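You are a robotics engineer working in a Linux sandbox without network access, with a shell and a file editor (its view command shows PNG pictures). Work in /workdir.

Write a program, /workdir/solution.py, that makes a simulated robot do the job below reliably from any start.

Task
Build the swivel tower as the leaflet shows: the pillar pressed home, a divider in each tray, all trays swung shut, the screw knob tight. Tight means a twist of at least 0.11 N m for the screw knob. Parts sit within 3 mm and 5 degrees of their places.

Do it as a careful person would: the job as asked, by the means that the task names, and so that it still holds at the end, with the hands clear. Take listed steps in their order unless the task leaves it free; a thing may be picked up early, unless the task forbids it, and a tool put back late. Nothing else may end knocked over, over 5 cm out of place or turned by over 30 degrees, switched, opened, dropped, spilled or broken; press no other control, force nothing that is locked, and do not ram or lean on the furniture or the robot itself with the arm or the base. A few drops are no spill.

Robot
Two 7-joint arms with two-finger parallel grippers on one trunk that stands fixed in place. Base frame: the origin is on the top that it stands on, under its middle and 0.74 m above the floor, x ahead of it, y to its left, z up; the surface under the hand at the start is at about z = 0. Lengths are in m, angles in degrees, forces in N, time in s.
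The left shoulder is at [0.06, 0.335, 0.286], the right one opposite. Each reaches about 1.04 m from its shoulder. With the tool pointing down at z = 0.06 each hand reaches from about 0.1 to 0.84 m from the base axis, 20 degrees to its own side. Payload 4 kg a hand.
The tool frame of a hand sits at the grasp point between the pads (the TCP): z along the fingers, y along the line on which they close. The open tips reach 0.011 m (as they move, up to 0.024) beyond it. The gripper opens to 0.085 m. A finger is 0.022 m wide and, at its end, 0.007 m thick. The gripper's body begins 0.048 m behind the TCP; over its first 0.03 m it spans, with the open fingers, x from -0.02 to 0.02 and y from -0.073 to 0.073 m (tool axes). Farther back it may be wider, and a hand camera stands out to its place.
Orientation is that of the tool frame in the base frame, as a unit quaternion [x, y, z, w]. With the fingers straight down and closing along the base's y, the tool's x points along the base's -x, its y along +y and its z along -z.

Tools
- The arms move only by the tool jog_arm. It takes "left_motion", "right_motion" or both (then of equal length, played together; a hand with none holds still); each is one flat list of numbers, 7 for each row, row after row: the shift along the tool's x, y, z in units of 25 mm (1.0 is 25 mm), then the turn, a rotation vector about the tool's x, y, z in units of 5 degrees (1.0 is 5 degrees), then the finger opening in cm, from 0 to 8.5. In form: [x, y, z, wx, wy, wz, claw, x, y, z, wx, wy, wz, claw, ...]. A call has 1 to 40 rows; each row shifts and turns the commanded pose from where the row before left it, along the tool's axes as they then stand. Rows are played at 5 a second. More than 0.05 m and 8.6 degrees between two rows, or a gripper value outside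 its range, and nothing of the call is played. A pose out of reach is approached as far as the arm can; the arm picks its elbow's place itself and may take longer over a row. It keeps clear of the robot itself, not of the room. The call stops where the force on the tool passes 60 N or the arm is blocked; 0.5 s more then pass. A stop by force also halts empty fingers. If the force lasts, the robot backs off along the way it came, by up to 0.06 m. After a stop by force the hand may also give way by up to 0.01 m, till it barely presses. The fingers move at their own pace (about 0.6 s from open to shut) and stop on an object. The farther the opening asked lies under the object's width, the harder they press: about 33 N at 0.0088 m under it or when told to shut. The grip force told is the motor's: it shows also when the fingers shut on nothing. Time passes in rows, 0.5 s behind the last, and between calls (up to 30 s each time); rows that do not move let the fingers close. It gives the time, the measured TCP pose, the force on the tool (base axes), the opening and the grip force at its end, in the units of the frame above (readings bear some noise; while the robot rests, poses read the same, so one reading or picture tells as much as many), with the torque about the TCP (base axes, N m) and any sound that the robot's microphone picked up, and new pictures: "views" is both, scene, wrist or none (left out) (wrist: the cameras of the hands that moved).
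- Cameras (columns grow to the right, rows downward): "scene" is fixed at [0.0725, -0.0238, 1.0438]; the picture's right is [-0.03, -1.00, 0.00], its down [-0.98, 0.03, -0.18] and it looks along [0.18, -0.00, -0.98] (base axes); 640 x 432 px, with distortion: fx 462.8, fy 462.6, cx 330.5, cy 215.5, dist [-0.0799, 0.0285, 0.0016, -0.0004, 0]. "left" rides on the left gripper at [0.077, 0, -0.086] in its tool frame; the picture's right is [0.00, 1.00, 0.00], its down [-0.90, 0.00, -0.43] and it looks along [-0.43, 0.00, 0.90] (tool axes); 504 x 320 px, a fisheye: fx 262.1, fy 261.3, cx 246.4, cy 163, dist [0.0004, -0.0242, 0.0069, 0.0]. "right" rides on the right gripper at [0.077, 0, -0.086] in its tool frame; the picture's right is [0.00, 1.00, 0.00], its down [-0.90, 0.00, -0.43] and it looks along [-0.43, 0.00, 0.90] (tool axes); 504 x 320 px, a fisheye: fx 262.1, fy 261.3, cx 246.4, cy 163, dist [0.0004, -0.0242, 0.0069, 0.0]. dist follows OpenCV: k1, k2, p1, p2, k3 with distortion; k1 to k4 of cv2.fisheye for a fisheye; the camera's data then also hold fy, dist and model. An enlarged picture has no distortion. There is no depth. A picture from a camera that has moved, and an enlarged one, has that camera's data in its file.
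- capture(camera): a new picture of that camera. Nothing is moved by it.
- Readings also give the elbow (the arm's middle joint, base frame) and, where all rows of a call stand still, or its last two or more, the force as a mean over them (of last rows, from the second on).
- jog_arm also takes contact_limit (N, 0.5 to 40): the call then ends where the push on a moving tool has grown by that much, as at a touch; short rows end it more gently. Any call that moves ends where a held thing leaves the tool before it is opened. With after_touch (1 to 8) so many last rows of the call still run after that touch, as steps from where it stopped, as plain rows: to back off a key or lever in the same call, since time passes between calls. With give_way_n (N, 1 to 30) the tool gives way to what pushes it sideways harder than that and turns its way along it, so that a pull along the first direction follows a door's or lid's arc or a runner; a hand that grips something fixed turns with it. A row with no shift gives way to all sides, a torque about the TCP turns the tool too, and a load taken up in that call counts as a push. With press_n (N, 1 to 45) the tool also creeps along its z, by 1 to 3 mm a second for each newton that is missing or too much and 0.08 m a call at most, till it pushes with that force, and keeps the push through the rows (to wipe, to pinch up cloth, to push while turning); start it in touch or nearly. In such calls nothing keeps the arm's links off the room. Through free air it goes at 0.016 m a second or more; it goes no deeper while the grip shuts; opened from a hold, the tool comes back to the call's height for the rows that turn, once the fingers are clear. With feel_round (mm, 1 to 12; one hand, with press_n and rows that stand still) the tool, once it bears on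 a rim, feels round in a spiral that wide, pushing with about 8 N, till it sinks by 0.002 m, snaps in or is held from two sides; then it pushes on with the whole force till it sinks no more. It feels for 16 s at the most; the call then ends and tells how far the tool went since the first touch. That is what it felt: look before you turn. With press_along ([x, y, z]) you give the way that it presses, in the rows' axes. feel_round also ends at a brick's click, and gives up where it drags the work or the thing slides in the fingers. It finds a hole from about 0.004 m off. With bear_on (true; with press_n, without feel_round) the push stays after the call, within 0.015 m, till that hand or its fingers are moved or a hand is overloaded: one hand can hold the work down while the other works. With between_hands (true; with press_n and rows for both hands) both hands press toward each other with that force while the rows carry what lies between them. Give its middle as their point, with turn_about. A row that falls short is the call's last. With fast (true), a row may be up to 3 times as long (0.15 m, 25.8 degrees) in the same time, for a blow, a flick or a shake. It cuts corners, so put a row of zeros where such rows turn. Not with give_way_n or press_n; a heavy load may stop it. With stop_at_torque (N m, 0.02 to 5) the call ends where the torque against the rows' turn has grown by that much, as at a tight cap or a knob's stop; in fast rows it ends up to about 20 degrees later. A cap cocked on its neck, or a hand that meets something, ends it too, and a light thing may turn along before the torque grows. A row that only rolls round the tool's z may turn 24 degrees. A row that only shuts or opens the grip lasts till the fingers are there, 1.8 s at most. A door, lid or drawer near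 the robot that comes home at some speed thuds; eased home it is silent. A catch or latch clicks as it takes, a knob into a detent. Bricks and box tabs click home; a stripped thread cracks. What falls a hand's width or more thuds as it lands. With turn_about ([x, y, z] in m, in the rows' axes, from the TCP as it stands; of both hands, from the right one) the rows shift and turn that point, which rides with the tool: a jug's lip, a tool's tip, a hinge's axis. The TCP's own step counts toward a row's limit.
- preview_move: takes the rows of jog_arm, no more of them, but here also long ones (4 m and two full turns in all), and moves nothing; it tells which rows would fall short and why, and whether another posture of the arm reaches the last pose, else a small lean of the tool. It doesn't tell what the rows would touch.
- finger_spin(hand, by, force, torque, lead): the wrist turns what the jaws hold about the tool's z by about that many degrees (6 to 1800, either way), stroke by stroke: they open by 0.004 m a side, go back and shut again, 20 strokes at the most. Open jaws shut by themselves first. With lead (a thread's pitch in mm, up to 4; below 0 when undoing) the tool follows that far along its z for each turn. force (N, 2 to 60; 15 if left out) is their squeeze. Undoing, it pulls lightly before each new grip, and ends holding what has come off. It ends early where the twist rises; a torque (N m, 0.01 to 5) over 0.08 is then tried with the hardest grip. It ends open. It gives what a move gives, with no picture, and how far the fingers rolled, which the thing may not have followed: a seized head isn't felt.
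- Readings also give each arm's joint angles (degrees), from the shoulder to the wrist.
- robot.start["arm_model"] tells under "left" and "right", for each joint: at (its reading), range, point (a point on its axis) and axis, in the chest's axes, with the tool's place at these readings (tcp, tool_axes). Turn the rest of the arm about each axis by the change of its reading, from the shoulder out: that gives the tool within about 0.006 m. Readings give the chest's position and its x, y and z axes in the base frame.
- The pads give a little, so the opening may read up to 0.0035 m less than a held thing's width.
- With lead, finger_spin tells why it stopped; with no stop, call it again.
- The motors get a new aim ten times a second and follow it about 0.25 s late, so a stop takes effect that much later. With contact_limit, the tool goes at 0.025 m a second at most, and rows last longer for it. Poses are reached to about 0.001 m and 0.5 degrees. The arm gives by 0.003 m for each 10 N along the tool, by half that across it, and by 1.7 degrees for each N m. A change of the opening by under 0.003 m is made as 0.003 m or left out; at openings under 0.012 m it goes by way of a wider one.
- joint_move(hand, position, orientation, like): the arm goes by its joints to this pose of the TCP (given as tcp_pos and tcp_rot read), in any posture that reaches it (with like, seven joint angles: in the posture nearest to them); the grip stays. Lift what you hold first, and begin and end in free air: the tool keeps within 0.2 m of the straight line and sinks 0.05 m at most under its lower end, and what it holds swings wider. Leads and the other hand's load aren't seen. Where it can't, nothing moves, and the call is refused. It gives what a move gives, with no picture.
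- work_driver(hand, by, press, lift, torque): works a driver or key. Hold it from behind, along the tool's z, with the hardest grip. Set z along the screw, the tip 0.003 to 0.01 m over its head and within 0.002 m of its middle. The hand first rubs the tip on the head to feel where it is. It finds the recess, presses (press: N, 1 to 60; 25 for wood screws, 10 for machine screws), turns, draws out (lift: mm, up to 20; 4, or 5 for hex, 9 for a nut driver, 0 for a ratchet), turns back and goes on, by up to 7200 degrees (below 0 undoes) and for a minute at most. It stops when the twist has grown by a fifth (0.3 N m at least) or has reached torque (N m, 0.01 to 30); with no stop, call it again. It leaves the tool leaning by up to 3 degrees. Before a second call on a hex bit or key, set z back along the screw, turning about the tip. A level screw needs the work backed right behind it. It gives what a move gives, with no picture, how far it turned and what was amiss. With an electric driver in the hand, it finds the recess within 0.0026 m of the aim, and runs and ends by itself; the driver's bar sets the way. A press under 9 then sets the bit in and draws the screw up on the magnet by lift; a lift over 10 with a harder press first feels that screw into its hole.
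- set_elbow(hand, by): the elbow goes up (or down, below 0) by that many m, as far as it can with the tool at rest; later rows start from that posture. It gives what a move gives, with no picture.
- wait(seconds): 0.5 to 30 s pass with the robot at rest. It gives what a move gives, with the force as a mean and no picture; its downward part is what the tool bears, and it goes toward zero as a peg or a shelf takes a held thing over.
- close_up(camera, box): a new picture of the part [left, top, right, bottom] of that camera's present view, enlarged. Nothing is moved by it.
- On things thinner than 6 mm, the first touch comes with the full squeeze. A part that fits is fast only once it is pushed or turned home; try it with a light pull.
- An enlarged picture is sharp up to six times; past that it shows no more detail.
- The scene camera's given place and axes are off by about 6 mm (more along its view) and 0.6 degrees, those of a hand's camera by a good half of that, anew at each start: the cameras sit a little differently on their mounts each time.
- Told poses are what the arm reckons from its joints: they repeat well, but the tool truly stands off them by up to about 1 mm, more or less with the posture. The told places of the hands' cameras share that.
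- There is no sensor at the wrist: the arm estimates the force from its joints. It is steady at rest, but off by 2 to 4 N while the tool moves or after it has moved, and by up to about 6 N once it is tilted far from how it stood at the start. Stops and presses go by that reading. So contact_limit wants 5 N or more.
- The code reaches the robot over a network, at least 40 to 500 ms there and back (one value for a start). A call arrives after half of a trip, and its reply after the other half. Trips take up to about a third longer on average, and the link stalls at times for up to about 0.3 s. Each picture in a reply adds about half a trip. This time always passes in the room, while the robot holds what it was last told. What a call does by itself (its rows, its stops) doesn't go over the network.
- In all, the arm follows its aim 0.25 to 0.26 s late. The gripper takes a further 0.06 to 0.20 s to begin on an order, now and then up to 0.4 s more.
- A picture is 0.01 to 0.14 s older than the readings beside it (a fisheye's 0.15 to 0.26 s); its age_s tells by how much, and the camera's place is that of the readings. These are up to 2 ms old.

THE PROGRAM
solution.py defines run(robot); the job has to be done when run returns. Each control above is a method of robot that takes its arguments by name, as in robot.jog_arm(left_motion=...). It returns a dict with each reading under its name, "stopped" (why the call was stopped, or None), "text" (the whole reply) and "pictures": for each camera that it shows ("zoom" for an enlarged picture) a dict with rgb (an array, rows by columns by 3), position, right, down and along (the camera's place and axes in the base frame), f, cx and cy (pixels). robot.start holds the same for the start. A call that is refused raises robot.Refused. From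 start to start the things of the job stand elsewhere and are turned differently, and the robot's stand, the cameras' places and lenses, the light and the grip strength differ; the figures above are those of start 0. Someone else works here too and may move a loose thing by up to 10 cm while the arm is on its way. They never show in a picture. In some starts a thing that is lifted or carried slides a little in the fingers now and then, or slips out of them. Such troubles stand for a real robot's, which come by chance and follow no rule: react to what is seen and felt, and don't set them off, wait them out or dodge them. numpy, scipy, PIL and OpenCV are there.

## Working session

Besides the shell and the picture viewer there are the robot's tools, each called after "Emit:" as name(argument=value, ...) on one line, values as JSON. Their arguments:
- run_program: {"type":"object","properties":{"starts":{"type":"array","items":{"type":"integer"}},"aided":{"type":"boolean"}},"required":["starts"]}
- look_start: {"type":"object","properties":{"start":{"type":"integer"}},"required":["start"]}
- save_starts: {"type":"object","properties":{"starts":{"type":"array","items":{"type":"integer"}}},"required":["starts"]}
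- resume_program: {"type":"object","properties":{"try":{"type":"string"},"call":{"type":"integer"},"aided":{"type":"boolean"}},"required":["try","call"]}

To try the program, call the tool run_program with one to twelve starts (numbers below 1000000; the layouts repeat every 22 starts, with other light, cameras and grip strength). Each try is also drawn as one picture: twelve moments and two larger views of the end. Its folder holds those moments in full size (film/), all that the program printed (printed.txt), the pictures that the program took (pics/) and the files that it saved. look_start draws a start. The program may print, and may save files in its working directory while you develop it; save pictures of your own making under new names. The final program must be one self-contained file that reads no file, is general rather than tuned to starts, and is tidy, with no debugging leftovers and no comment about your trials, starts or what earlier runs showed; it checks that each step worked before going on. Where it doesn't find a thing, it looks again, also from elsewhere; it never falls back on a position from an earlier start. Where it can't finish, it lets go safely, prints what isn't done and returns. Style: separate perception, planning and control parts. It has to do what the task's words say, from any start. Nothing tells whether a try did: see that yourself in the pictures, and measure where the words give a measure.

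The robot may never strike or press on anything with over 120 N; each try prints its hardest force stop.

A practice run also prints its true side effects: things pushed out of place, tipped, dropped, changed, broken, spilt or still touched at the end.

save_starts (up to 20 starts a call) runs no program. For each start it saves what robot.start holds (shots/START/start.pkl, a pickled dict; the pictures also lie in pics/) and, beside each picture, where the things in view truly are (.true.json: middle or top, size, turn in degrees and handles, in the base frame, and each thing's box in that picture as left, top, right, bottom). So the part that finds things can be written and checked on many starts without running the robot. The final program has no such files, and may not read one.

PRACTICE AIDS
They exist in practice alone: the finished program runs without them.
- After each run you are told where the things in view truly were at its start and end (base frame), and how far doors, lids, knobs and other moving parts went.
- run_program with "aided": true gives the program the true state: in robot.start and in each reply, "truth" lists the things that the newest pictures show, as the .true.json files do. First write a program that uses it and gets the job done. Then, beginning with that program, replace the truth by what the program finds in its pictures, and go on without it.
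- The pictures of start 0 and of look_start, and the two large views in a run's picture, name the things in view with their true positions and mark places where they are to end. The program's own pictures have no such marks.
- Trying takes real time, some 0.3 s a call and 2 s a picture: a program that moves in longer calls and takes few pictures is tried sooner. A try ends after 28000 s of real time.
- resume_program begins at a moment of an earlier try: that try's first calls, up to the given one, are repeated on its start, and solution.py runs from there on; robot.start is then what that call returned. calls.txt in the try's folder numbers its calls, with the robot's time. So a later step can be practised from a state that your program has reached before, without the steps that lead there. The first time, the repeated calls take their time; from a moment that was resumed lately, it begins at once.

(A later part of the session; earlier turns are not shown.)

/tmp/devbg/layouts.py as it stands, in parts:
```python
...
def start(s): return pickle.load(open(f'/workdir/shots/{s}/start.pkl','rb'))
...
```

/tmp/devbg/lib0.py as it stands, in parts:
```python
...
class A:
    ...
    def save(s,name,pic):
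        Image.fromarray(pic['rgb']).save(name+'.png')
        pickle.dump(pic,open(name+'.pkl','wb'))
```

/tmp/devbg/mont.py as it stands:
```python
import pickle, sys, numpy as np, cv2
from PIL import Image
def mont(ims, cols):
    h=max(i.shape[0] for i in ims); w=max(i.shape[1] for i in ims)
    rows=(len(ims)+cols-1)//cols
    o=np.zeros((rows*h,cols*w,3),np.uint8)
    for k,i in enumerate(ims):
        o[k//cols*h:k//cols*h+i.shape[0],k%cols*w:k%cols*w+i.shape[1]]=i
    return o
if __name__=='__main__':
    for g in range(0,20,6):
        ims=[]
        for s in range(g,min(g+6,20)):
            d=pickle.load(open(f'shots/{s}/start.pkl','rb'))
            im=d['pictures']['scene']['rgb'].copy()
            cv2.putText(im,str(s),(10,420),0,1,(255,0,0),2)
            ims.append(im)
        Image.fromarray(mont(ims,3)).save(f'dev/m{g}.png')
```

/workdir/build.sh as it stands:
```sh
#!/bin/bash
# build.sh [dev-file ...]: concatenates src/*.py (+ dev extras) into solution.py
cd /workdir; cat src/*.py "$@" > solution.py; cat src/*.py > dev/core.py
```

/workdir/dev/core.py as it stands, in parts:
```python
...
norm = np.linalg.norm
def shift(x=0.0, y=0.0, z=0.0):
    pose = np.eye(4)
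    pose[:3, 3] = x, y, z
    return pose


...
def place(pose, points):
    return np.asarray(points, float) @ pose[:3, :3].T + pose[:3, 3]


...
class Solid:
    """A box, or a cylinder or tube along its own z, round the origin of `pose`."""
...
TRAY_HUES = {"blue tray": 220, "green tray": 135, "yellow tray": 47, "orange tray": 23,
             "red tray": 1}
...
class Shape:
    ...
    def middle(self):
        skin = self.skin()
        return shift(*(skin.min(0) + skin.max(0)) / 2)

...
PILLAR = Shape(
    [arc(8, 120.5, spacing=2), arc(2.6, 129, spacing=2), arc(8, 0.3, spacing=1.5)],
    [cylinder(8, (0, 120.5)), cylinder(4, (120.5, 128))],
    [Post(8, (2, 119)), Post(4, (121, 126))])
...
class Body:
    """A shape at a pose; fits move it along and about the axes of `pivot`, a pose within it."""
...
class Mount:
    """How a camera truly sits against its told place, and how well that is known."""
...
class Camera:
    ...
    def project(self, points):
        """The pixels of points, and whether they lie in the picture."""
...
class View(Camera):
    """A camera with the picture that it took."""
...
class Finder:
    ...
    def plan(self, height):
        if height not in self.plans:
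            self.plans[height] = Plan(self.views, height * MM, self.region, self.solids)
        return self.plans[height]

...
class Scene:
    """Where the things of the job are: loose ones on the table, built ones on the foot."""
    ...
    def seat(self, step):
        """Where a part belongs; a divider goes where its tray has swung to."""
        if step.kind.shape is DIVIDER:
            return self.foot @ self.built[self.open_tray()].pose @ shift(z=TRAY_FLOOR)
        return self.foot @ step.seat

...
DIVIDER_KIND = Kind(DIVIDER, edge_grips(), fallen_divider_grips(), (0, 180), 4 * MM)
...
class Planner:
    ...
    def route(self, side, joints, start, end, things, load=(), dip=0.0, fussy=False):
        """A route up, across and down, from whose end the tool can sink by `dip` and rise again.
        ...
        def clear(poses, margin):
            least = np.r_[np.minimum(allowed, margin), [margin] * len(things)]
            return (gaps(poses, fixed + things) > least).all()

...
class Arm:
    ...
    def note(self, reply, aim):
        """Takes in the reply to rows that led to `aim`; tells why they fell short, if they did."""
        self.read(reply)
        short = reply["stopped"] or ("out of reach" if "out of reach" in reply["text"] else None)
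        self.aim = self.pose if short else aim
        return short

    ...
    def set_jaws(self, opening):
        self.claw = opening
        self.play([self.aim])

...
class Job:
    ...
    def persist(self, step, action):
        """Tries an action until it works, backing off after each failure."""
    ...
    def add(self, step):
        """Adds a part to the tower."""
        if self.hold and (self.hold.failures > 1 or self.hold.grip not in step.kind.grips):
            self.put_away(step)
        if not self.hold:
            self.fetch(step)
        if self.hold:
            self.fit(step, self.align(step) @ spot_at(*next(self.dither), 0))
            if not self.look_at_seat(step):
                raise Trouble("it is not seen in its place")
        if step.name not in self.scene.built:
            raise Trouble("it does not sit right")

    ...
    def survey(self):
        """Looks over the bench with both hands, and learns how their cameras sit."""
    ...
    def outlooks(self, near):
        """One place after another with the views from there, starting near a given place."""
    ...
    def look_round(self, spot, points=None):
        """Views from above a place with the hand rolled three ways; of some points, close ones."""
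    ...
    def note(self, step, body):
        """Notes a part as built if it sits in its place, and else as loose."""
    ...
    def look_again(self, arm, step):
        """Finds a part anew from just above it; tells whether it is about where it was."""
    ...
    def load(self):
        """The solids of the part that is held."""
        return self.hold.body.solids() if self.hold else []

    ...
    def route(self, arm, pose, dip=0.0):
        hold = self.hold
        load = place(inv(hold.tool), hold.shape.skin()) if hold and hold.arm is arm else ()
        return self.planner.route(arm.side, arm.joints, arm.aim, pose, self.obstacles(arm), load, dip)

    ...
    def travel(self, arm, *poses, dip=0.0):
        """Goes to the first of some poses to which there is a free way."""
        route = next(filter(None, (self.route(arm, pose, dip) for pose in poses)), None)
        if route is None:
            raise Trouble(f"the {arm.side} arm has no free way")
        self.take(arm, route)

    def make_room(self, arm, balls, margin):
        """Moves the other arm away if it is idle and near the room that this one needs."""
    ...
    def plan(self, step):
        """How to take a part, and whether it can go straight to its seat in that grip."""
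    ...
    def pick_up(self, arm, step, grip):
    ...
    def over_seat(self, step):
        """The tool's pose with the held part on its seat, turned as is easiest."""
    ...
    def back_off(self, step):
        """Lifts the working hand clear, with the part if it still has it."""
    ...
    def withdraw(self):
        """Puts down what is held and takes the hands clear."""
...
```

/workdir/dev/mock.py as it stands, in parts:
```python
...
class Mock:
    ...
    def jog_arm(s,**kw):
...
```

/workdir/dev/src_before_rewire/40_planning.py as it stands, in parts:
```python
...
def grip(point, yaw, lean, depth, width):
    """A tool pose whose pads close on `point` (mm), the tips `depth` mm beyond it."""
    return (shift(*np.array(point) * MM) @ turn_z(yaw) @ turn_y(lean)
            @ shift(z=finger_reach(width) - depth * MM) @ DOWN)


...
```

```bash
cd /workdir/dev; cat util.py | head -80; cat d5.py; ls -la data; cat > rs.py <<'E'
"""rs.py: loader of rescue records"""
import pickle, sys, time, glob
import numpy as np, cv2
import core as m
from core import *
np.set_printoptions(precision=3,suppress=True,linewidth=200)
def records(*runs):
    out=[]
    for r in runs: out+=pickle.load(open(f'/workdir/dev/data/res_{r}.pkl','rb'))
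    return out
def views_of(rec):
    V=[]
    for pic,err,cover in rec['views']:
        mt=Mount(1,1); mt.error=err
        V.append(View(dict(pic,rgb=cv2.imdecode(pic['rgb'],cv2.IMREAD_COLOR)),mt,[Solid(*c) for c in cover]))
    return V
def scene_of(rec):
    sc=Scene(); sc.foot=rec['foot']
    for k in('fixed','loose','built'): setattr(sc,k,{n:Body(getattr(m,s),p) for n,(s,p) in rec[k].items()})
    return sc
if __name__=='__main__':
    for run in sys.argv[1:]:
        for k,r in enumerate(records(run)):
            sh=getattr(m,r['shape']); c=(r['top'][0]@sh.middle())[:3,3]*1000 if r['top'] else None
            print(run,k,r['n'],r['name'][:12],r['reach'],len(r['views']),r['near'][:2,3].round(2),c if c is None else c.round(),[((np.array(t['centre'])*1000).round().astype(int).tolist(),t.get('tilt')) for t in r['truth'] if t['centre'][2]!=0.018][:3])
E
OMP_NUM_THREADS=1 python3 rs.py 019_start0 019_start3 019_start10
```

```text
import pickle,sys,json,time; sys.path.insert(0,'/workdir/dev')
from core import *
from mont import mont; from PIL import Image
np.set_printoptions(precision=3,suppress=True,linewidth=200)
def save(ims,cols=3,f='/workdir/dev/v.png'): Image.fromarray(mont(ims,cols)).save(f)
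def overlay(view,bodies,solids=(),scale=2,crop=None,label='',gain=1.0):
    im=cv2.resize(np.clip(view.picture['rgb']*gain,0,255).astype(np.uint8),None,fx=scale,fy=scale,interpolation=cv2.INTER_CUBIC)
    allp=[]
    for b in bodies:
        oth=[s for o in bodies if o is not b for s in o.solids()]
        t=EdgeTrace(b,view,[*solids,*oth])
        if t.count<1: continue
        bl=t.blur(0.4*MM); t.scan(2*bl.max()); off,w=t.nearest(bl)
        for p,ww in zip(t.pixels,w):
            cv2.circle(im,tuple(np.rint(((p+0.5)*scale-0.5)*8).astype(int)),8,(0,255,0) if ww>0.4 else (255,0,255),-1,cv2.LINE_AA,3)
        allp.append(t.pixels)
    if crop and allp:
        c=(np.vstack(allp).min(0)+np.vstack(allp).max(0))/2*scale
        x,y=np.clip(c-crop/2,0,np.maximum(np.array(im.shape[1::-1])-crop,0)).astype(int); im=im[y:y+crop,x:x+crop].copy()
    cv2.putText(im,label,(4,16),0,0.5,(255,255,0),1)
    return im
OFF={'tower foot':(6.5,-8.5),'tower lid':(9.5,-11)}
def true_pose(t):
    off=OFF.get(t['name'],(0,-6.5) if 'tray' in t['name'] else (0,0))
    return shift(t['centre'][0],t['centre'][1],t['foot_top_z'][0])@turn_z(t['yaw'])@shift(off[0]*MM,off[1]*MM)
def shape_of(n):
    return TRAY if 'tray' in n else {'tower foot':FOOT,'tower lid':LID,'white pillar':PILLAR,'white divider':DIVIDER,'screw knob':KNOB}.get(n)
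def zoom(path,mount=None):
    p=pickle.load(open(path,'rb'))
    cover=[s.moved(p['tool']) for s in hand_solids(p['gap'])+finger_solids(p['gap'])] if 'tool' in p else []
    return View(p,mount or Mount(0.004,0.4),cover)
def fitdims(make,p0,items,doubts=(1.5,1,0.7,0.5,0.3,0.25,0.2,0.2),solids=(),prior=3.0):
    """items: (pose, view); make(p)->Shape with constant sample count"""
    p=np.array(p0,float)
    for d in doubts:
        A=np.eye(len(p))/prior**2; b=A@(np.array(p0)-p); ws=[]
        for pose,v in items:
            sh=make(p); t=EdgeTrace(Body(sh,pose),v,solids)
            if t.count<3: continue
            eye=place(inv(pose),v.pose[:3,3]); S=sh.samples(eye)[:,:3]
            idx=[np.argmin(norm(S-l,axis=1)) for l in t.local]
            bl=t.blur(d*MM); t.scan(2.5*bl.max()); off,w=t.nearest(bl); ws.append(w.mean())
            J=[]
            for k in range(len(p)):
                q=p.copy(); q[k]+=1e-4; S2=make(q).samples(eye)[:,:3]
                if len(S2)!=len(S): q[k]-=2e-4; S2=2*S-make(q).samples(eye)[:,:3]
                J.append((t.pull*((S2-S)[idx]@pose[:3,:3].T)).sum(1)/1e-4)
            J=np.array(J).T; w=w/t.blur(0.2*MM)**2
            A+=J.T@(J*w[:,None]); b+=J.T@(off*w)
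        p+=np.linalg.solve(A,b)
    return p,np.sqrt(np.diag(inv(A))),np.array(ws)
from util import *; import core
def views_of(c):
    vs=[]
    for p,e,w,pose,gap in c['views']:
        m=Mount(1,1); m.error,m.weight=e,w; vs.append(View(p,m,[s.moved(pose) for s in hand_solids(gap)+finger_solids(gap)]))
    return vs
def solids_of(c): return [s for pose,n in c['known'].values() for s in Body(getattr(core,n),pose).solids()]
def err(c,shape,pose):
    m=(pose@shape.middle())[:3,3]; t=min(c['truth'],key=lambda t:norm(m-t['centre'])); return (m-t['centre'])/MM,t['tilt']
SH=lambda n:DIVIDER if 'divider' in n else TRAY if 'tray' in n else {'knob':KNOB,'pillar':PILLAR,'lid':LID}[n]
if __name__=='__main__':
  C=pickle.load(open('/tmp/drops.pkl','rb'))
  for i in eval(sys.argv[1]):
    c=C[i]; t0=time.time(); vs=views_of(c); so=solids_of(c); sh=SH(c['name']); p=c['at'][:2]
    G=Heap(vs,[p-0.19,p+0.19],so).guesses(c['name'],sh,0.039,[P for P,n in c['known'].values() if getattr(core,n) is sh])
    L=[]; spots=[]
    for b in G:
        e,t=err(c,sh,b.pose); tl=tilt_of(b.pose); ok=norm(e)<8 and (abs(tl-t)<14 or (sh is DIVIDER and abs(180-tl-t)<14))
        new=all(apart(b.frame,s)>0.02 for s in spots); spots+=[b.frame]*new
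        if ok and not any('*' in l for l in L) or new and len(spots)<4: L.append(f"{'*' if ok else ''}{len(spots)}:{evidence(b,vs,so):.1f}{e.round().astype(int).tolist()}{tl:.0f}/{t}".replace(' ',''))
    print(i,c['name'][:8],len(G),f'{time.time()-t0:.0f}s',*L,flush=True)
total 98884
drwxr-xr-x 2 agent agent     4096 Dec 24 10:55 .
drwxr-xr-x 5 agent agent     4096 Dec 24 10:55 ..
-rw-r--r-- 1 agent agent 43630626 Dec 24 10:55 drops.pkl
-rw-r--r-- 1 agent agent 12286879 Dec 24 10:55 res_019_start0.pkl
-rw-r--r-- 1 agent agent 20591304 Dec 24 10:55 res_019_start10.pkl
-rw-r--r-- 1 agent agent 24731460 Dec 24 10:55 res_019_start3.pkl
019_start0 0 30 pillar 0.19 3 [ 0.44 -0.1 ] [ 474. -129.   62.] [([475, -130, 68], 0)]
019_start0 1 36 pillar 0.09 3 [ 0.47 -0.13] [ 474. -128.   64.] [([475, -130, 68], 0)]
019_start0 2 83 pillar 0.19 3 [0.44 0.15] [387. 151.  63.] [([387, 150, 64], 180)]
019_start0 3 89 pillar 0.09 3 [0.39 0.15] [388. 150.  66.] [([387, 150, 64], 180)]
019_start0 4 165 blue tray 0.19 3 [ 0.22 -0.15] [ 276. -223.   21.] [([274, -221, 22], 12)]
019_start0 5 171 blue tray 0.09 3 [ 0.28 -0.22] [ 276. -222.   24.] [([274, -221, 22], 12)]
019_start0 6 213 divider of t 0.19 3 [ 0.44 -0.2 ] [ 487. -296.   16.] [([415, -228, 11], 94)]
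019_start0 7 219 divider of t 0.09 3 [ 0.49 -0.3 ] [ 479. -271.   19.] [([415, -228, 11], 94)]
019_start0 8 226 divider of t 0.09 3 [ 0.33 -0.37] [ 325. -393.   18.] [([415, -228, 11], 94)]
019_start0 9 232 divider of t 0.09 3 [ 0.48 -0.33] [ 480. -297.   18.] [([415, -228, 11], 94)]
019_start0 10 240 divider of t 0.19 3 [ 0.44 -0.3 ] [ 415. -226.   12.] [([415, -228, 11], 94)]
019_start0 11 246 divider of t 0.09 3 [ 0.42 -0.23] [ 415. -226.   16.] [([415, -228, 11], 94)]
019_start0 12 322 knob 0.19 3 [ 0.33 -0.25] [ 328. -302.   13.] [([330, -304, 11], 180)]
019_start0 13 328 knob 0.09 3 [ 0.33 -0.3 ] [ 331. -302.   16.] [([330, -304, 11], 180)]
019_start3 0 29 pillar 0.19 3 [ 0.33 -0.1 ] [ 372. -113.   64.] [([373, -112, 64], 0)]
019_start3 1 35 pillar 0.09 3 [ 0.37 -0.11] [ 372. -113.   60.] [([373, -112, 64], 0)]
019_start3 2 42 pillar 0.09 3 [ 0.46 -0.23] [ 532. -278.   14.] [([373, -112, 64], 0)]
019_start3 3 49 pillar 0.09 3 [0.49 0.03] [545. -14.  17.] [([373, -112, 64], 0)]
019_start3 4 55 pillar 0.09 3 [0.45 0.03] [501.  97.  37.] [([373, -112, 64], 0)]
019_start3 5 62 pillar 0.19 3 [ 0.22 -0.25] [377. -95.  67.] [([373, -112, 64], 0)]
019_start3 6 69 pillar 0.09 3 [ 0.38 -0.09] [ 374. -112.   65.] [([373, -112, 64], 0)]
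019_start3 7 129 divider of t 0.19 3 [ 0.33 -0.1 ] [ 478. -216.   49.] [([386, -147, 10], 0)]
019_start3 8 136 divider of t 0.09 3 [ 0.48 -0.22] [ 546. -223.   16.] [([386, -147, 10], 0)]
019_start3 9 142 divider of t 0.09 3 [ 0.51 -0.25] [ 478. -228.   22.] [([386, -147, 10], 0)]
019_start3 10 150 divider of t 0.19 3 [ 0.44 -0.3 ] [ 432. -464.   22.] [([386, -147, 10], 0)]
019_start3 11 156 divider of t 0.09 3 [ 0.43 -0.46] [ 458. -399.   16.] [([386, -147, 10], 0)]
019_start3 12 162 divider of t 0.09 3 [ 0.47 -0.23] [ 479. -246.   19.] [([386, -147, 10], 0)]
019_start3 13 168 divider of t 0.09 3 [ 0.5  -0.38] [ 455. -340.   32.] [([386, -147, 10], 0)]
019_start3 14 177 divider of t 0.19 3 [ 0.44 -0.35] [ 477. -237.    9.] [([386, -147, 10], 0)]
019_start3 15 183 divider of t 0.09 3 [ 0.48 -0.24] [ 479. -247.   19.] [([386, -147, 10], 0)]
019_start3 16 193 divider of t 0.19 3 [ 0.44 -0.25] [323. -90.  25.] [([386, -147, 10], 0)]
019_start3 17 199 divider of t 0.09 3 [ 0.32 -0.09] [328. -58.  10.] [([386, -147, 10], 0)]
019_start3 18 208 divider of t 0.19 3 [ 0.33 -0.1 ] [306. -93.  14.] [([386, -147, 10], 0)]
019_start3 19 214 divider of t 0.09 3 [ 0.31 -0.09] [329. -47.  23.] [([386, -147, 10], 0)]
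019_start3 20 220 divider of t 0.09 3 [0.21 0.01] [253.  13.   7.] [([386, -147, 10], 0)]
019_start3 21 226 divider of t 0.09 3 [ 0.51 -0.26] [ 534. -295.   10.] [([386, -147, 10], 0)]
019_start3 22 234 divider of t 0.19 3 [ 0.44 -0.3 ] [ 533. -316.    8.] [([386, -147, 10], 0)]
019_start3 23 240 divider of t 0.09 3 [ 0.53 -0.32] [ 479. -286.   23.] [([386, -147, 10], 0)]
019_start3 24 286 lid 0.19 3 [ 0.33 -0.05] [286. -44.  51.] [([284, -43, 51], 0)]
019_start3 25 292 lid 0.09 3 [ 0.29 -0.04] [286. -43.  53.] [([284, -43, 51], 0)]
019_start10 0 83 divider of t 0.19 3 [ 0.33 -0.1 ] [ 430. -229.   16.] [([345, -115, 10], 0)]
019_start10 1 90 divider of t 0.09 3 [ 0.43 -0.23] [ 432. -185.    6.] [([345, -115, 10], 0)]
019_start10 2 96 divider of t 0.09 3 [ 0.43 -0.28] [ 483. -239.   27.] [([345, -115, 10], 0)]
019_start10 3 102 divider of t 0.09 3 [ 0.18 -0.  ] [238.  30.  42.] [([345, -115, 10], 0)]
019_start10 4 108 divider of t 0.09 3 [0.25 0.04] [201.  24.  39.] [([345, -115, 10], 0)]
019_start10 5 114 divider of t 0.19 3 [0.22 0.05] [260. -55.  10.] [([345, -115, 10], 0)]
019_start10 6 120 divider of t 0.09 3 [ 0.26 -0.05] [268.  11.  64.] [([345, -115, 10], 0)]
019_start10 7 129 divider of t 0.19 3 [0.22 0.  ] [188. -38.   9.] [([345, -115, 10], 0)]
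019_start10 8 135 divider of t 0.09 3 [ 0.19 -0.04] [228. -63.  12.] [([345, -115, 10], 0)]
019_start10 9 143 divider of t 0.19 3 [ 0.22 -0.05] [202.  41.  10.] [([345, -115, 10], 0)]
019_start10 10 149 divider of t 0.09 3 [0.2  0.04] [238.  58.  16.] [([345, -115, 10], 0)]
019_start10 11 157 divider of t 0.19 3 [0.22 0.05] [260. -54.  12.] [([345, -115, 10], 0)]
019_start10 12 163 divider of t 0.09 3 [ 0.26 -0.05] [266.  13.  66.] [([345, -115, 10], 0)]
019_start10 13 171 divider of t 0.19 3 [0.22 0.  ] [294. -14.  11.] [([345, -115, 10], 0)]
019_start10 14 177 divider of t 0.09 3 [ 0.29 -0.01] [296.  28.  19.] [([345, -115, 10], 0)]
019_start10 15 183 divider of t 0.09 3 [0.2  0.04] [225. -50.  46.] [([345, -115, 10], 0)]
019_start10 16 191 divider of t 0.19 3 [0.22 0.05] [260. -54.  12.] [([345, -115, 10], 0)]
019_start10 17 197 divider of t 0.09 3 [ 0.26 -0.05] [266.  13.  65.] [([345, -115, 10], 0)]
019_start10 18 205 divider of t 0.19 3 [0.22 0.  ] [181.  -4.  11.] [([345, -115, 10], 0)]
019_start10 19 211 divider of t 0.09 3 [ 0.18 -0.  ] [238.  29.  61.] [([345, -115, 10], 0)]
019_start10 20 219 divider of t 0.19 3 [0.22 0.  ] [233. -60.  13.] [([345, -115, 10], 0)]
019_start10 21 225 divider of t 0.09 3 [ 0.23 -0.06] [ 226. -132.   41.] [([345, -115, 10], 0)]
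```

```bash
cd /workdir/dev; cat > rs1.py <<'E'
from rs import *; from util import save
ims=[]
for run,k in (('019_start10',0),('019_start3',7),('019_start0',6)):
    r=records(run)[k]
    for v in views_of(r):
        im=v.picture['rgb'].copy()
        t=[t for t in r['truth'] if t['centre'][2]!=0.018][0]
        p=v.project(np.array([t['centre']]))[0][0]
        cv2.circle(im,tuple(p.round().astype(int)),45,(255,0,255),1); ims.append(im)
save(ims,3)
E
OMP_NUM_THREADS=1 python3 rs1.py
```

```text
(no output)
```

View /workdir/dev/v.png

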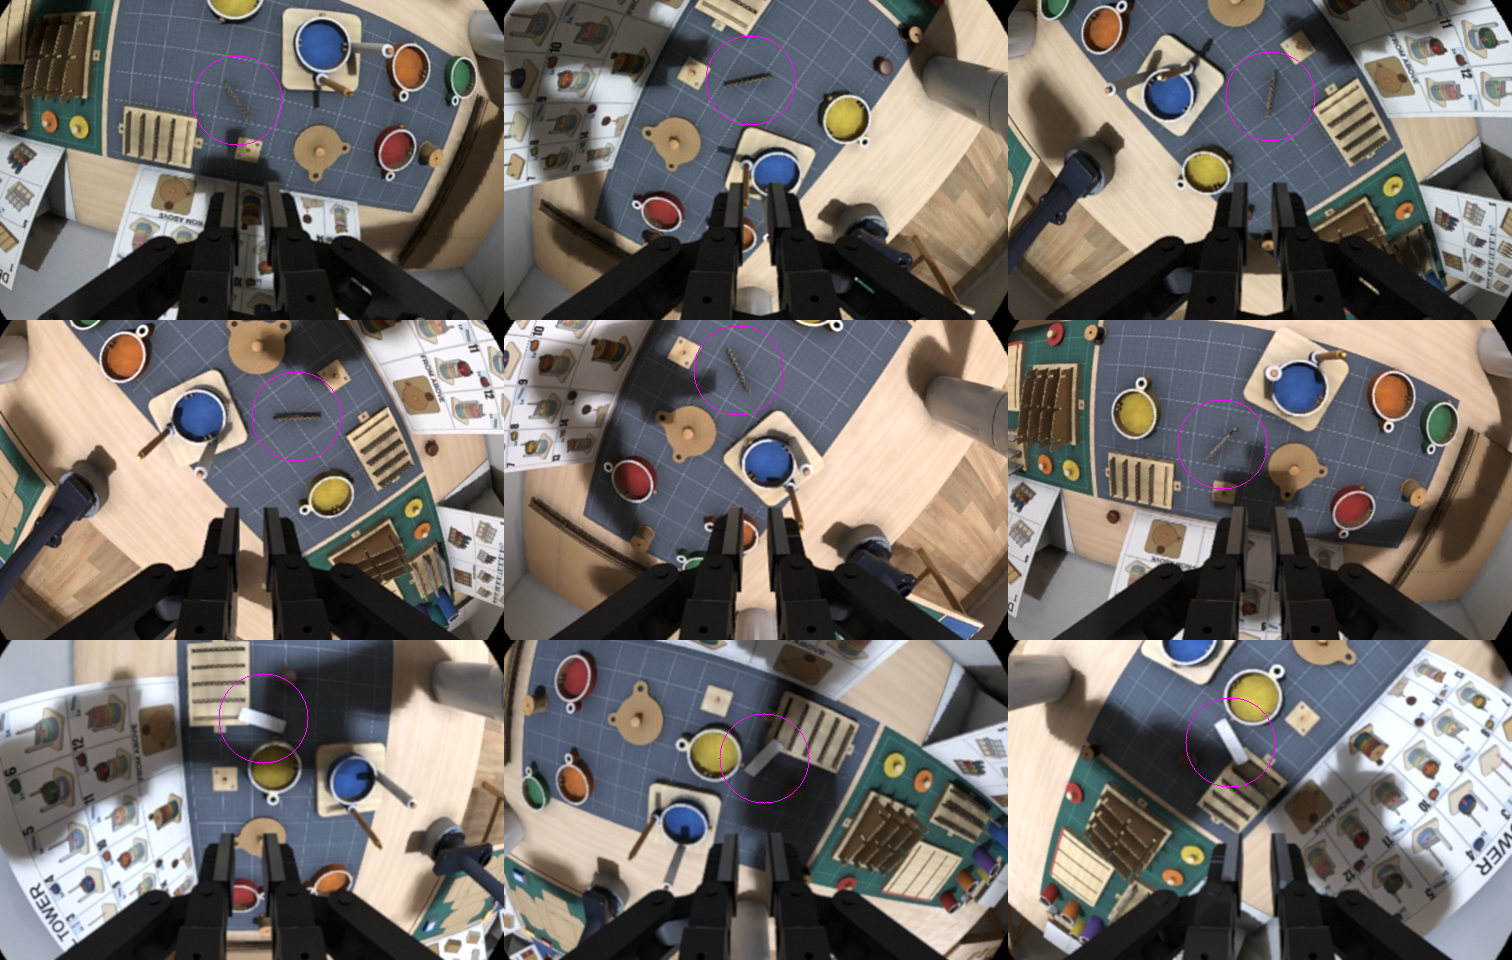

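```bash
cd /workdir/dev; ls; cat replay.py; cat dcases.py; python3 - <<'E'
import pickle,numpy as np
C=pickle.load(open('data/drops.pkl','rb'))
for i,c in enumerate(C): print(i,c['name'][:10],[( (np.array(t['centre'])*1000).round().astype(int).tolist(),t['tilt']) for t in c['truth'] if t['centre'][2]!=0.018],end=' | ')
print(C[0]['truth'])
E
```

```text
cal003.pkl
cases.py
core.py
d1.py
d2.py
d3.py
d4.py
d5.py
data
dcases.py
ed.py
exp_drop.py
exp_knob.py
exp_rescue.py
heap.py
kin.py
layouts.py
lib0.py
lib1.py
m0.png
m12.png
m18.png
m6.png
mock.py
mock2.py
mockall.sh
mont.py
r1.py
r2.py
r3.py
r4.py
r5.py
r6.py
r7.py
r8.py
r9.py
rec.py
rect.py
replay.py
resume.sh
rs.py
rs1.py
show.py
snap.py
snap_015_start0_274.pkl
src_before_rescue
src_before_rewire
surv.py
t1.py
t10.py
t11.py
t12.py
t13.py
t14.py
t15.py
t16.py
t17.py
t18.py
t19.py
t2.py
t20.py
t21.py
t22.py
t23.py
t24.py
t25.py
t26.py
t27.py
t28.py
t29.py
t3.py
t30.py
t31.py
t32.py
t33.py
t4.py
t5.py
t6.py
t7.py
t8.py
t9.py
util.py
v.png
v1.png
why.py
why2.py
"""replay(run) -> events: every fit with its views, the call number and the truth."""
import sys, pickle, copy, importlib.util, io, contextlib
sys.path.insert(0,'/workdir/dev')
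import cv2, numpy as np
class End(BaseException): pass
def load(path):
    out=[]
    with open(path,'rb') as f:
        while True:
            try: out.append(pickle.load(f))
            except EOFError: return out
def decode(r):
    if isinstance(r,dict) and r.get('pictures'):
        r=dict(r,pictures={k:dict(p,rgb=cv2.imdecode(p['rgb'],cv2.IMREAD_COLOR)) for k,p in r['pictures'].items()})
    return r
class Fake:
    class Refused(Exception): pass
    def __init__(s,log,upto=None):
        s.log,s.n,s.upto=log,0,upto or len(log)-1; s.start=decode(log[0][2]); s.truth=log[0][2].get('truth',[])
    def __getattr__(s,name):
        def call(**kw):
            s.n+=1
            if s.n>s.upto: raise End('end')
            was,_,r=s.log[s.n]
            if was!=name: raise End(f'diverged at {s.n}: {was} != {name}')
            if isinstance(r,str): raise s.Refused(r)
            s.truth=r.get('truth',s.truth); return decode(r)
        return call
def module(path):
    spec=importlib.util.spec_from_file_location('sol',path); m=importlib.util.module_from_spec(spec); sys.modules['sol']=m; spec.loader.exec_module(m); return m
def replay(run,upto=None,code=None,hooks=('fit_on_table','fit_in_tower','fit_divider','fit_in_hand','fit_turnable'),quiet=False):
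    m=module(code or f'/workdir/runs/{run}/solution.py'); robot=Fake(load(f'/workdir/runs/{run}/log.pkl'),upto); events=[]; depth=[0]
    def wrap(name):
        f=getattr(m,name)
        def g(body,views,*a,**k):
            before=body.pose.copy(); depth[0]+=1
            solids=a[0] if a else []
            try: res=f(body,views,*a,**k)
            finally: depth[0]-=1
            if depth[0]==0:
                vs=views if isinstance(views,list) else [views]
                vs=[copy.copy(v) for v in vs]
                for v in vs: v.cover=list(v.cover)
                events.append(dict(fn=name,n=robot.n,caller=sys._getframe(1).f_code.co_name,before=before,body=copy.copy(body),views=vs,solids=list(solids),res=res,truth=robot.truth,args=a))
            return res
        setattr(m,name,g)
    for h in hooks:
        if hasattr(m,h): wrap(h)
    m.print=lambda *a,**k: (quiet or print(f'[{robot.n}]',*a))
    if getattr(m,'SNAP',None): m._Rec=lambda r,p=None:r; job=m._job(robot)
    else: job=m.Job(robot)
    robot._n=0
    try: m._go(job) if hasattr(m,'_go') else job.run()
    except End as e: quiet or print(e)
    except (KeyError,RuntimeError) as e: print("Error",e)
    return m,job,robot,events
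from util import *; from replay import *; import re
NAMES=lambda n:'white divider' if 'divider' in n else {'knob':'screw knob','pillar':'white pillar','lid':'tower lid'}.get(n,n.replace(' ',' round '))
out=[]
for run in sys.argv[2:]:
    m,job,robot,ev=replay(run,10,quiet=True,hooks=()); log=robot.log; sc=job.scene
    known={k:(b.pose,[n for n in ('TRAY','DIVIDER','PILLAR','LID','KNOB','STAND','RACK') if getattr(m,n) is b.shape][0]) for k,b in {**sc.fixed,**sc.loose}.items()}; known['foot']=(sc.foot,'FOOT')
    for l in open(f'/workdir/runs/{run}/printed.txt'):
        g=re.match(r'DROP (.*?) (\d+) (\d) (.*)',l)
        if l.startswith('skip') and 'left the tool' in l and 'lid' in l: known.pop('lid')
        if not g: continue
        known.pop(g[1]); n=int(g[2]); pics=[k for k in range(n,0,-1) if log[k][0] in('capture','close_up')][:int(g[3])]; T={}; V=[]
        for k in pics:
            r=decode(log[k][2]); p=list(r['pictures'].values())[0]
            last=next(x[2] for x in log[k::-1] if isinstance(x[2],dict) and 'left_tcp_pos' in x[2])
            side=min(('left','right'),key=lambda s:norm(np.array(last[s+'_tcp_pos'])-p['position'])); a=job.arms[side]; a.read(last)
            V.append((p,a.mount.error,a.mount.weight,a.pose,a.gap))
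            for t in r['truth']:
                if t['name']==NAMES(g[1]) and t['centre'][0]<0.47: T[tuple(t['centre'])]=t
        out.append(dict(run=run,name=g[1],at=np.array(eval(g[4]))*MM,views=V,truth=list(T.values()),known=dict(known)))
pickle.dump(out,open(sys.argv[1],'wb')); print(len(out))
0 divider of [([220, 260, 25], 0)] | 1 knob [([413, 90, 11], 180)] | 2 divider of [([227, 270, 17], 90), ([250, 232, 25], 90)] | 3 pillar [([359, 213, 64], 0)] | 4 divider of [([227, 270, 17], 90), ([250, 232, 25], 90), ([283, 195, 14], 99)] | 5 lid [([234, 262, 39], 12)] | 6 divider of [([226, 268, 17], 90), ([249, 229, 26], 85), ([283, 195, 14], 99), ([328, 155, 2], 90)] | 7 blue tray [([105, 214, 37], 90)] | 8 green tray [([228, 415, 36], 0)] | 9 yellow tra [([278, 178, 30], 34)] | 10 red tray [([198, 286, 44], 33)] | 11 divider of [([285, 496, 25], 0)] | 12 knob [([226, 538, 26], 0)] | 13 divider of [([285, 496, 25], 0), ([299, 578, 10], 87)] | 14 pillar [([259, 527, 79], 0)] | 15 lid [([290, 555, 30], 20)] | 16 divider of [([283, 483, 15], 115), ([299, 578, 10], 87), ([168, 566, 17], 90)] | 17 blue tray [([201, 447, 23], 16)] | 18 green tray [([179, 605, 24], 17)] | 19 yellow tra [([290, 470, 26], 15)] | 20 red tray [([266, 562, 40], 14)] | 21 divider of [([221, -56, 25], 0)] | 22 knob [([236, -180, 11], 0)] | 23 divider of [([216, -67, 17], 90), ([206, -28, 17], 90)] | 24 pillar [([334, -49, 12], 86)] | 25 divider of [([216, -67, 17], 90), ([206, -28, 17], 90), ([220, -53, 20], 90)] | 26 divider of [([216, -67, 17], 90), ([206, -28, 17], 90), ([220, -53, 20], 90), ([340, -174, 10], 0)] | 27 blue tray [([202, -97, 38], 20)] | 28 yellow tra [([284, -104, 32], 39)] | 29 red tray [([324, 34, 12], 0)] | [{'name': 'white divider', 'centre': [0.22, 0.26, 0.025], 'size': [0.074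, 0.003, 0.02], 'yaw': -34.0, 'tilt': 0, 'foot_top_z': [0.015, 0.035]}]
```

```bash
cd /workdir; cat > dev/exp_collect.py <<'E'


LIMIT = 1300
NAMES = lambda n: 'white divider' if 'divider' in n else {'knob': 'screw knob', 'pillar': 'white pillar', 'lid': 'tower lid'}.get(n, n.replace(' ', ' round '))
def _drop(job, step, rng):
    arm = job.hold.arm
    try: route = job.route(arm, shift(z=job.CARRY - step.seat[2, 3]) @ job.over_seat(step))
    except Exception: route = None
    poses = route.legs[0][0] if route and route.legs[0][1] is None else [shift(z=0.04) @ arm.aim]
    if route: job.make_room(arm, route.balls, 0.02)
    poses = [arm.aim] * 3 + poses[:int(rng.integers(0, len(poses) + 1))]; poses += poses[-1:] * 2
    rows = np.reshape(arm.rows(poses[:40]), (-1, 7)); rows[-5:, 6] = job.hold.grip.opening * 100
    arm.note(job.robot.jog_arm(**{arm.side + "_motion": rows.ravel().tolist()}), poses[:40][-1]); arm.set_jaws(0)
def _go(job):
    seed = int(abs(job.robot.start["left_tcp_pos"][0]) * 1e4); rng = np.random.default_rng(seed)
    seen, save = [], job.robot._save
    job.robot._save = lambda name, kw, r: (save(name, kw, r), isinstance(r, dict) and r.get("pictures") and seen.append(r.get("truth", [])))[0]
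    job.survey(); S = {s.name: s for s in job.steps}; T = job.steps; sc = job.scene
    names = {globals()[k]: k for k in ('TRAY', 'DIVIDER', 'PILLAR', 'LID', 'KNOB', 'FOOT', 'STAND', 'RACK')}
    pv = lambda v: (dict(v.picture, rgb=cv2.imencode('.png', v.picture['rgb'])[1]), v.mount.error, [(s.pose, s.half, s.round, s.bore) for s in v.cover])
    truth = lambda name: list({tuple(t['centre']): t for L in seen for t in L if t['name'] == NAMES(name)}.values())
    out, real = [], 2 * (seed % 2)
    for s in T[:real]: job.persist(s, job.add)
    D = [s.name for s in T if s.kind is DIVIDER_KIND]; olds = []
    todo = ["pillar"] * (real == 0) + D + ["knob", "lid"] + list(rng.permutation(list(TRAY_HUES)[1:]))[:3]
    for name in todo:
        step = job.step = S[name]
        try:
            if step.kind is DIVIDER_KIND:
                step = replace(step, kind=replace(step.kind)); sc.seat = lambda st: sc.foot @ S[D[0]].seat
                step = replace(S[name], seat=S[D[0]].seat, entry=S[D[0]].entry)
            else:
                step = replace(step, seat=shift(*step.seat[:2, 3], 0.039), entry=step.entry); sc.seat = lambda st: sc.foot @ st.seat
            job.step = step
            if name not in sc.loose: continue
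            transfer, direct = job.plan(step); arm, grip = job.arms[transfer.side], transfer.grip
            job.make_room(arm, transfer.balls, 0.09); arm.claw = grip.opening
            job.travel(arm, shift(z=0.06) @ sc.loose[name].pose @ grip.pose, dip=0.06)
            if not job.look_again(arm, step): print("skip", name); continue
            job.pick_up(arm, step, grip); _drop(job, step, rng)
        except job.troubles as e:
            print("trouble", name, e)
            if not job.hold: continue
            if "left the tool" not in str(e): job.hold.arm.set_jaws(job.hold.grip.opening); job.hold.arm.set_jaws(0)
        try:
            job.back_off(step); seen.clear()
            spot, views = next(job.outlooks(job.last_seen[name]))
            ts = [t for t in truth(name) if all(norm((b.pose @ b.shape.middle())[:3, 3] - t['centre']) > 0.005 for b in sc.loose.values())
                  and all(norm(np.subtract(o, t['centre'])) > 0.005 for o in olds)]
            rec = dict(name=name, shape=names[step.kind.shape], near=spot, reach=0.19, views=[pv(v) for v in views], truth=truth(name), foot=sc.foot, dropped=job.last_seen[name],
                       **{k: {n: (names[b.shape], b.pose) for n, b in getattr(sc, k).items()} for k in ('fixed', 'loose', 'built')})
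            if ts:
                t = min(ts, key=lambda t: norm(t['centre'] - job.last_seen[name][:3, 3])); olds.append(t['centre']); rec['target'] = t
                c = shift(*t['centre']); r = max(t['size']) / 2 * 0.8 + 0.008
                close = job.look_round(c, place(c, np.array(list(itertools.product((-r, r), (-r, r), (0,))))))
                rec['close'] = [pv(v) for v in close]
                print(name[:12], (np.array(t['centre']) * 1000).round().astype(int).tolist(), t['tilt'])
                if t['foot_top_z'][1] > 0.07: sc.fixed[name] = Body(PILLAR, shift(*t['centre'][:2]))
            else: print(name[:12], "not seen")
            out.append(rec); _pk.dump(out, open("cases.pkl", "wb"))
        except job.troubles as e: print("trouble2", name, e)
    job.withdraw()
E
./build.sh dev/rec.py dev/exp_collect.py; python3 -c "import solution"
```

```text
(no output)
```

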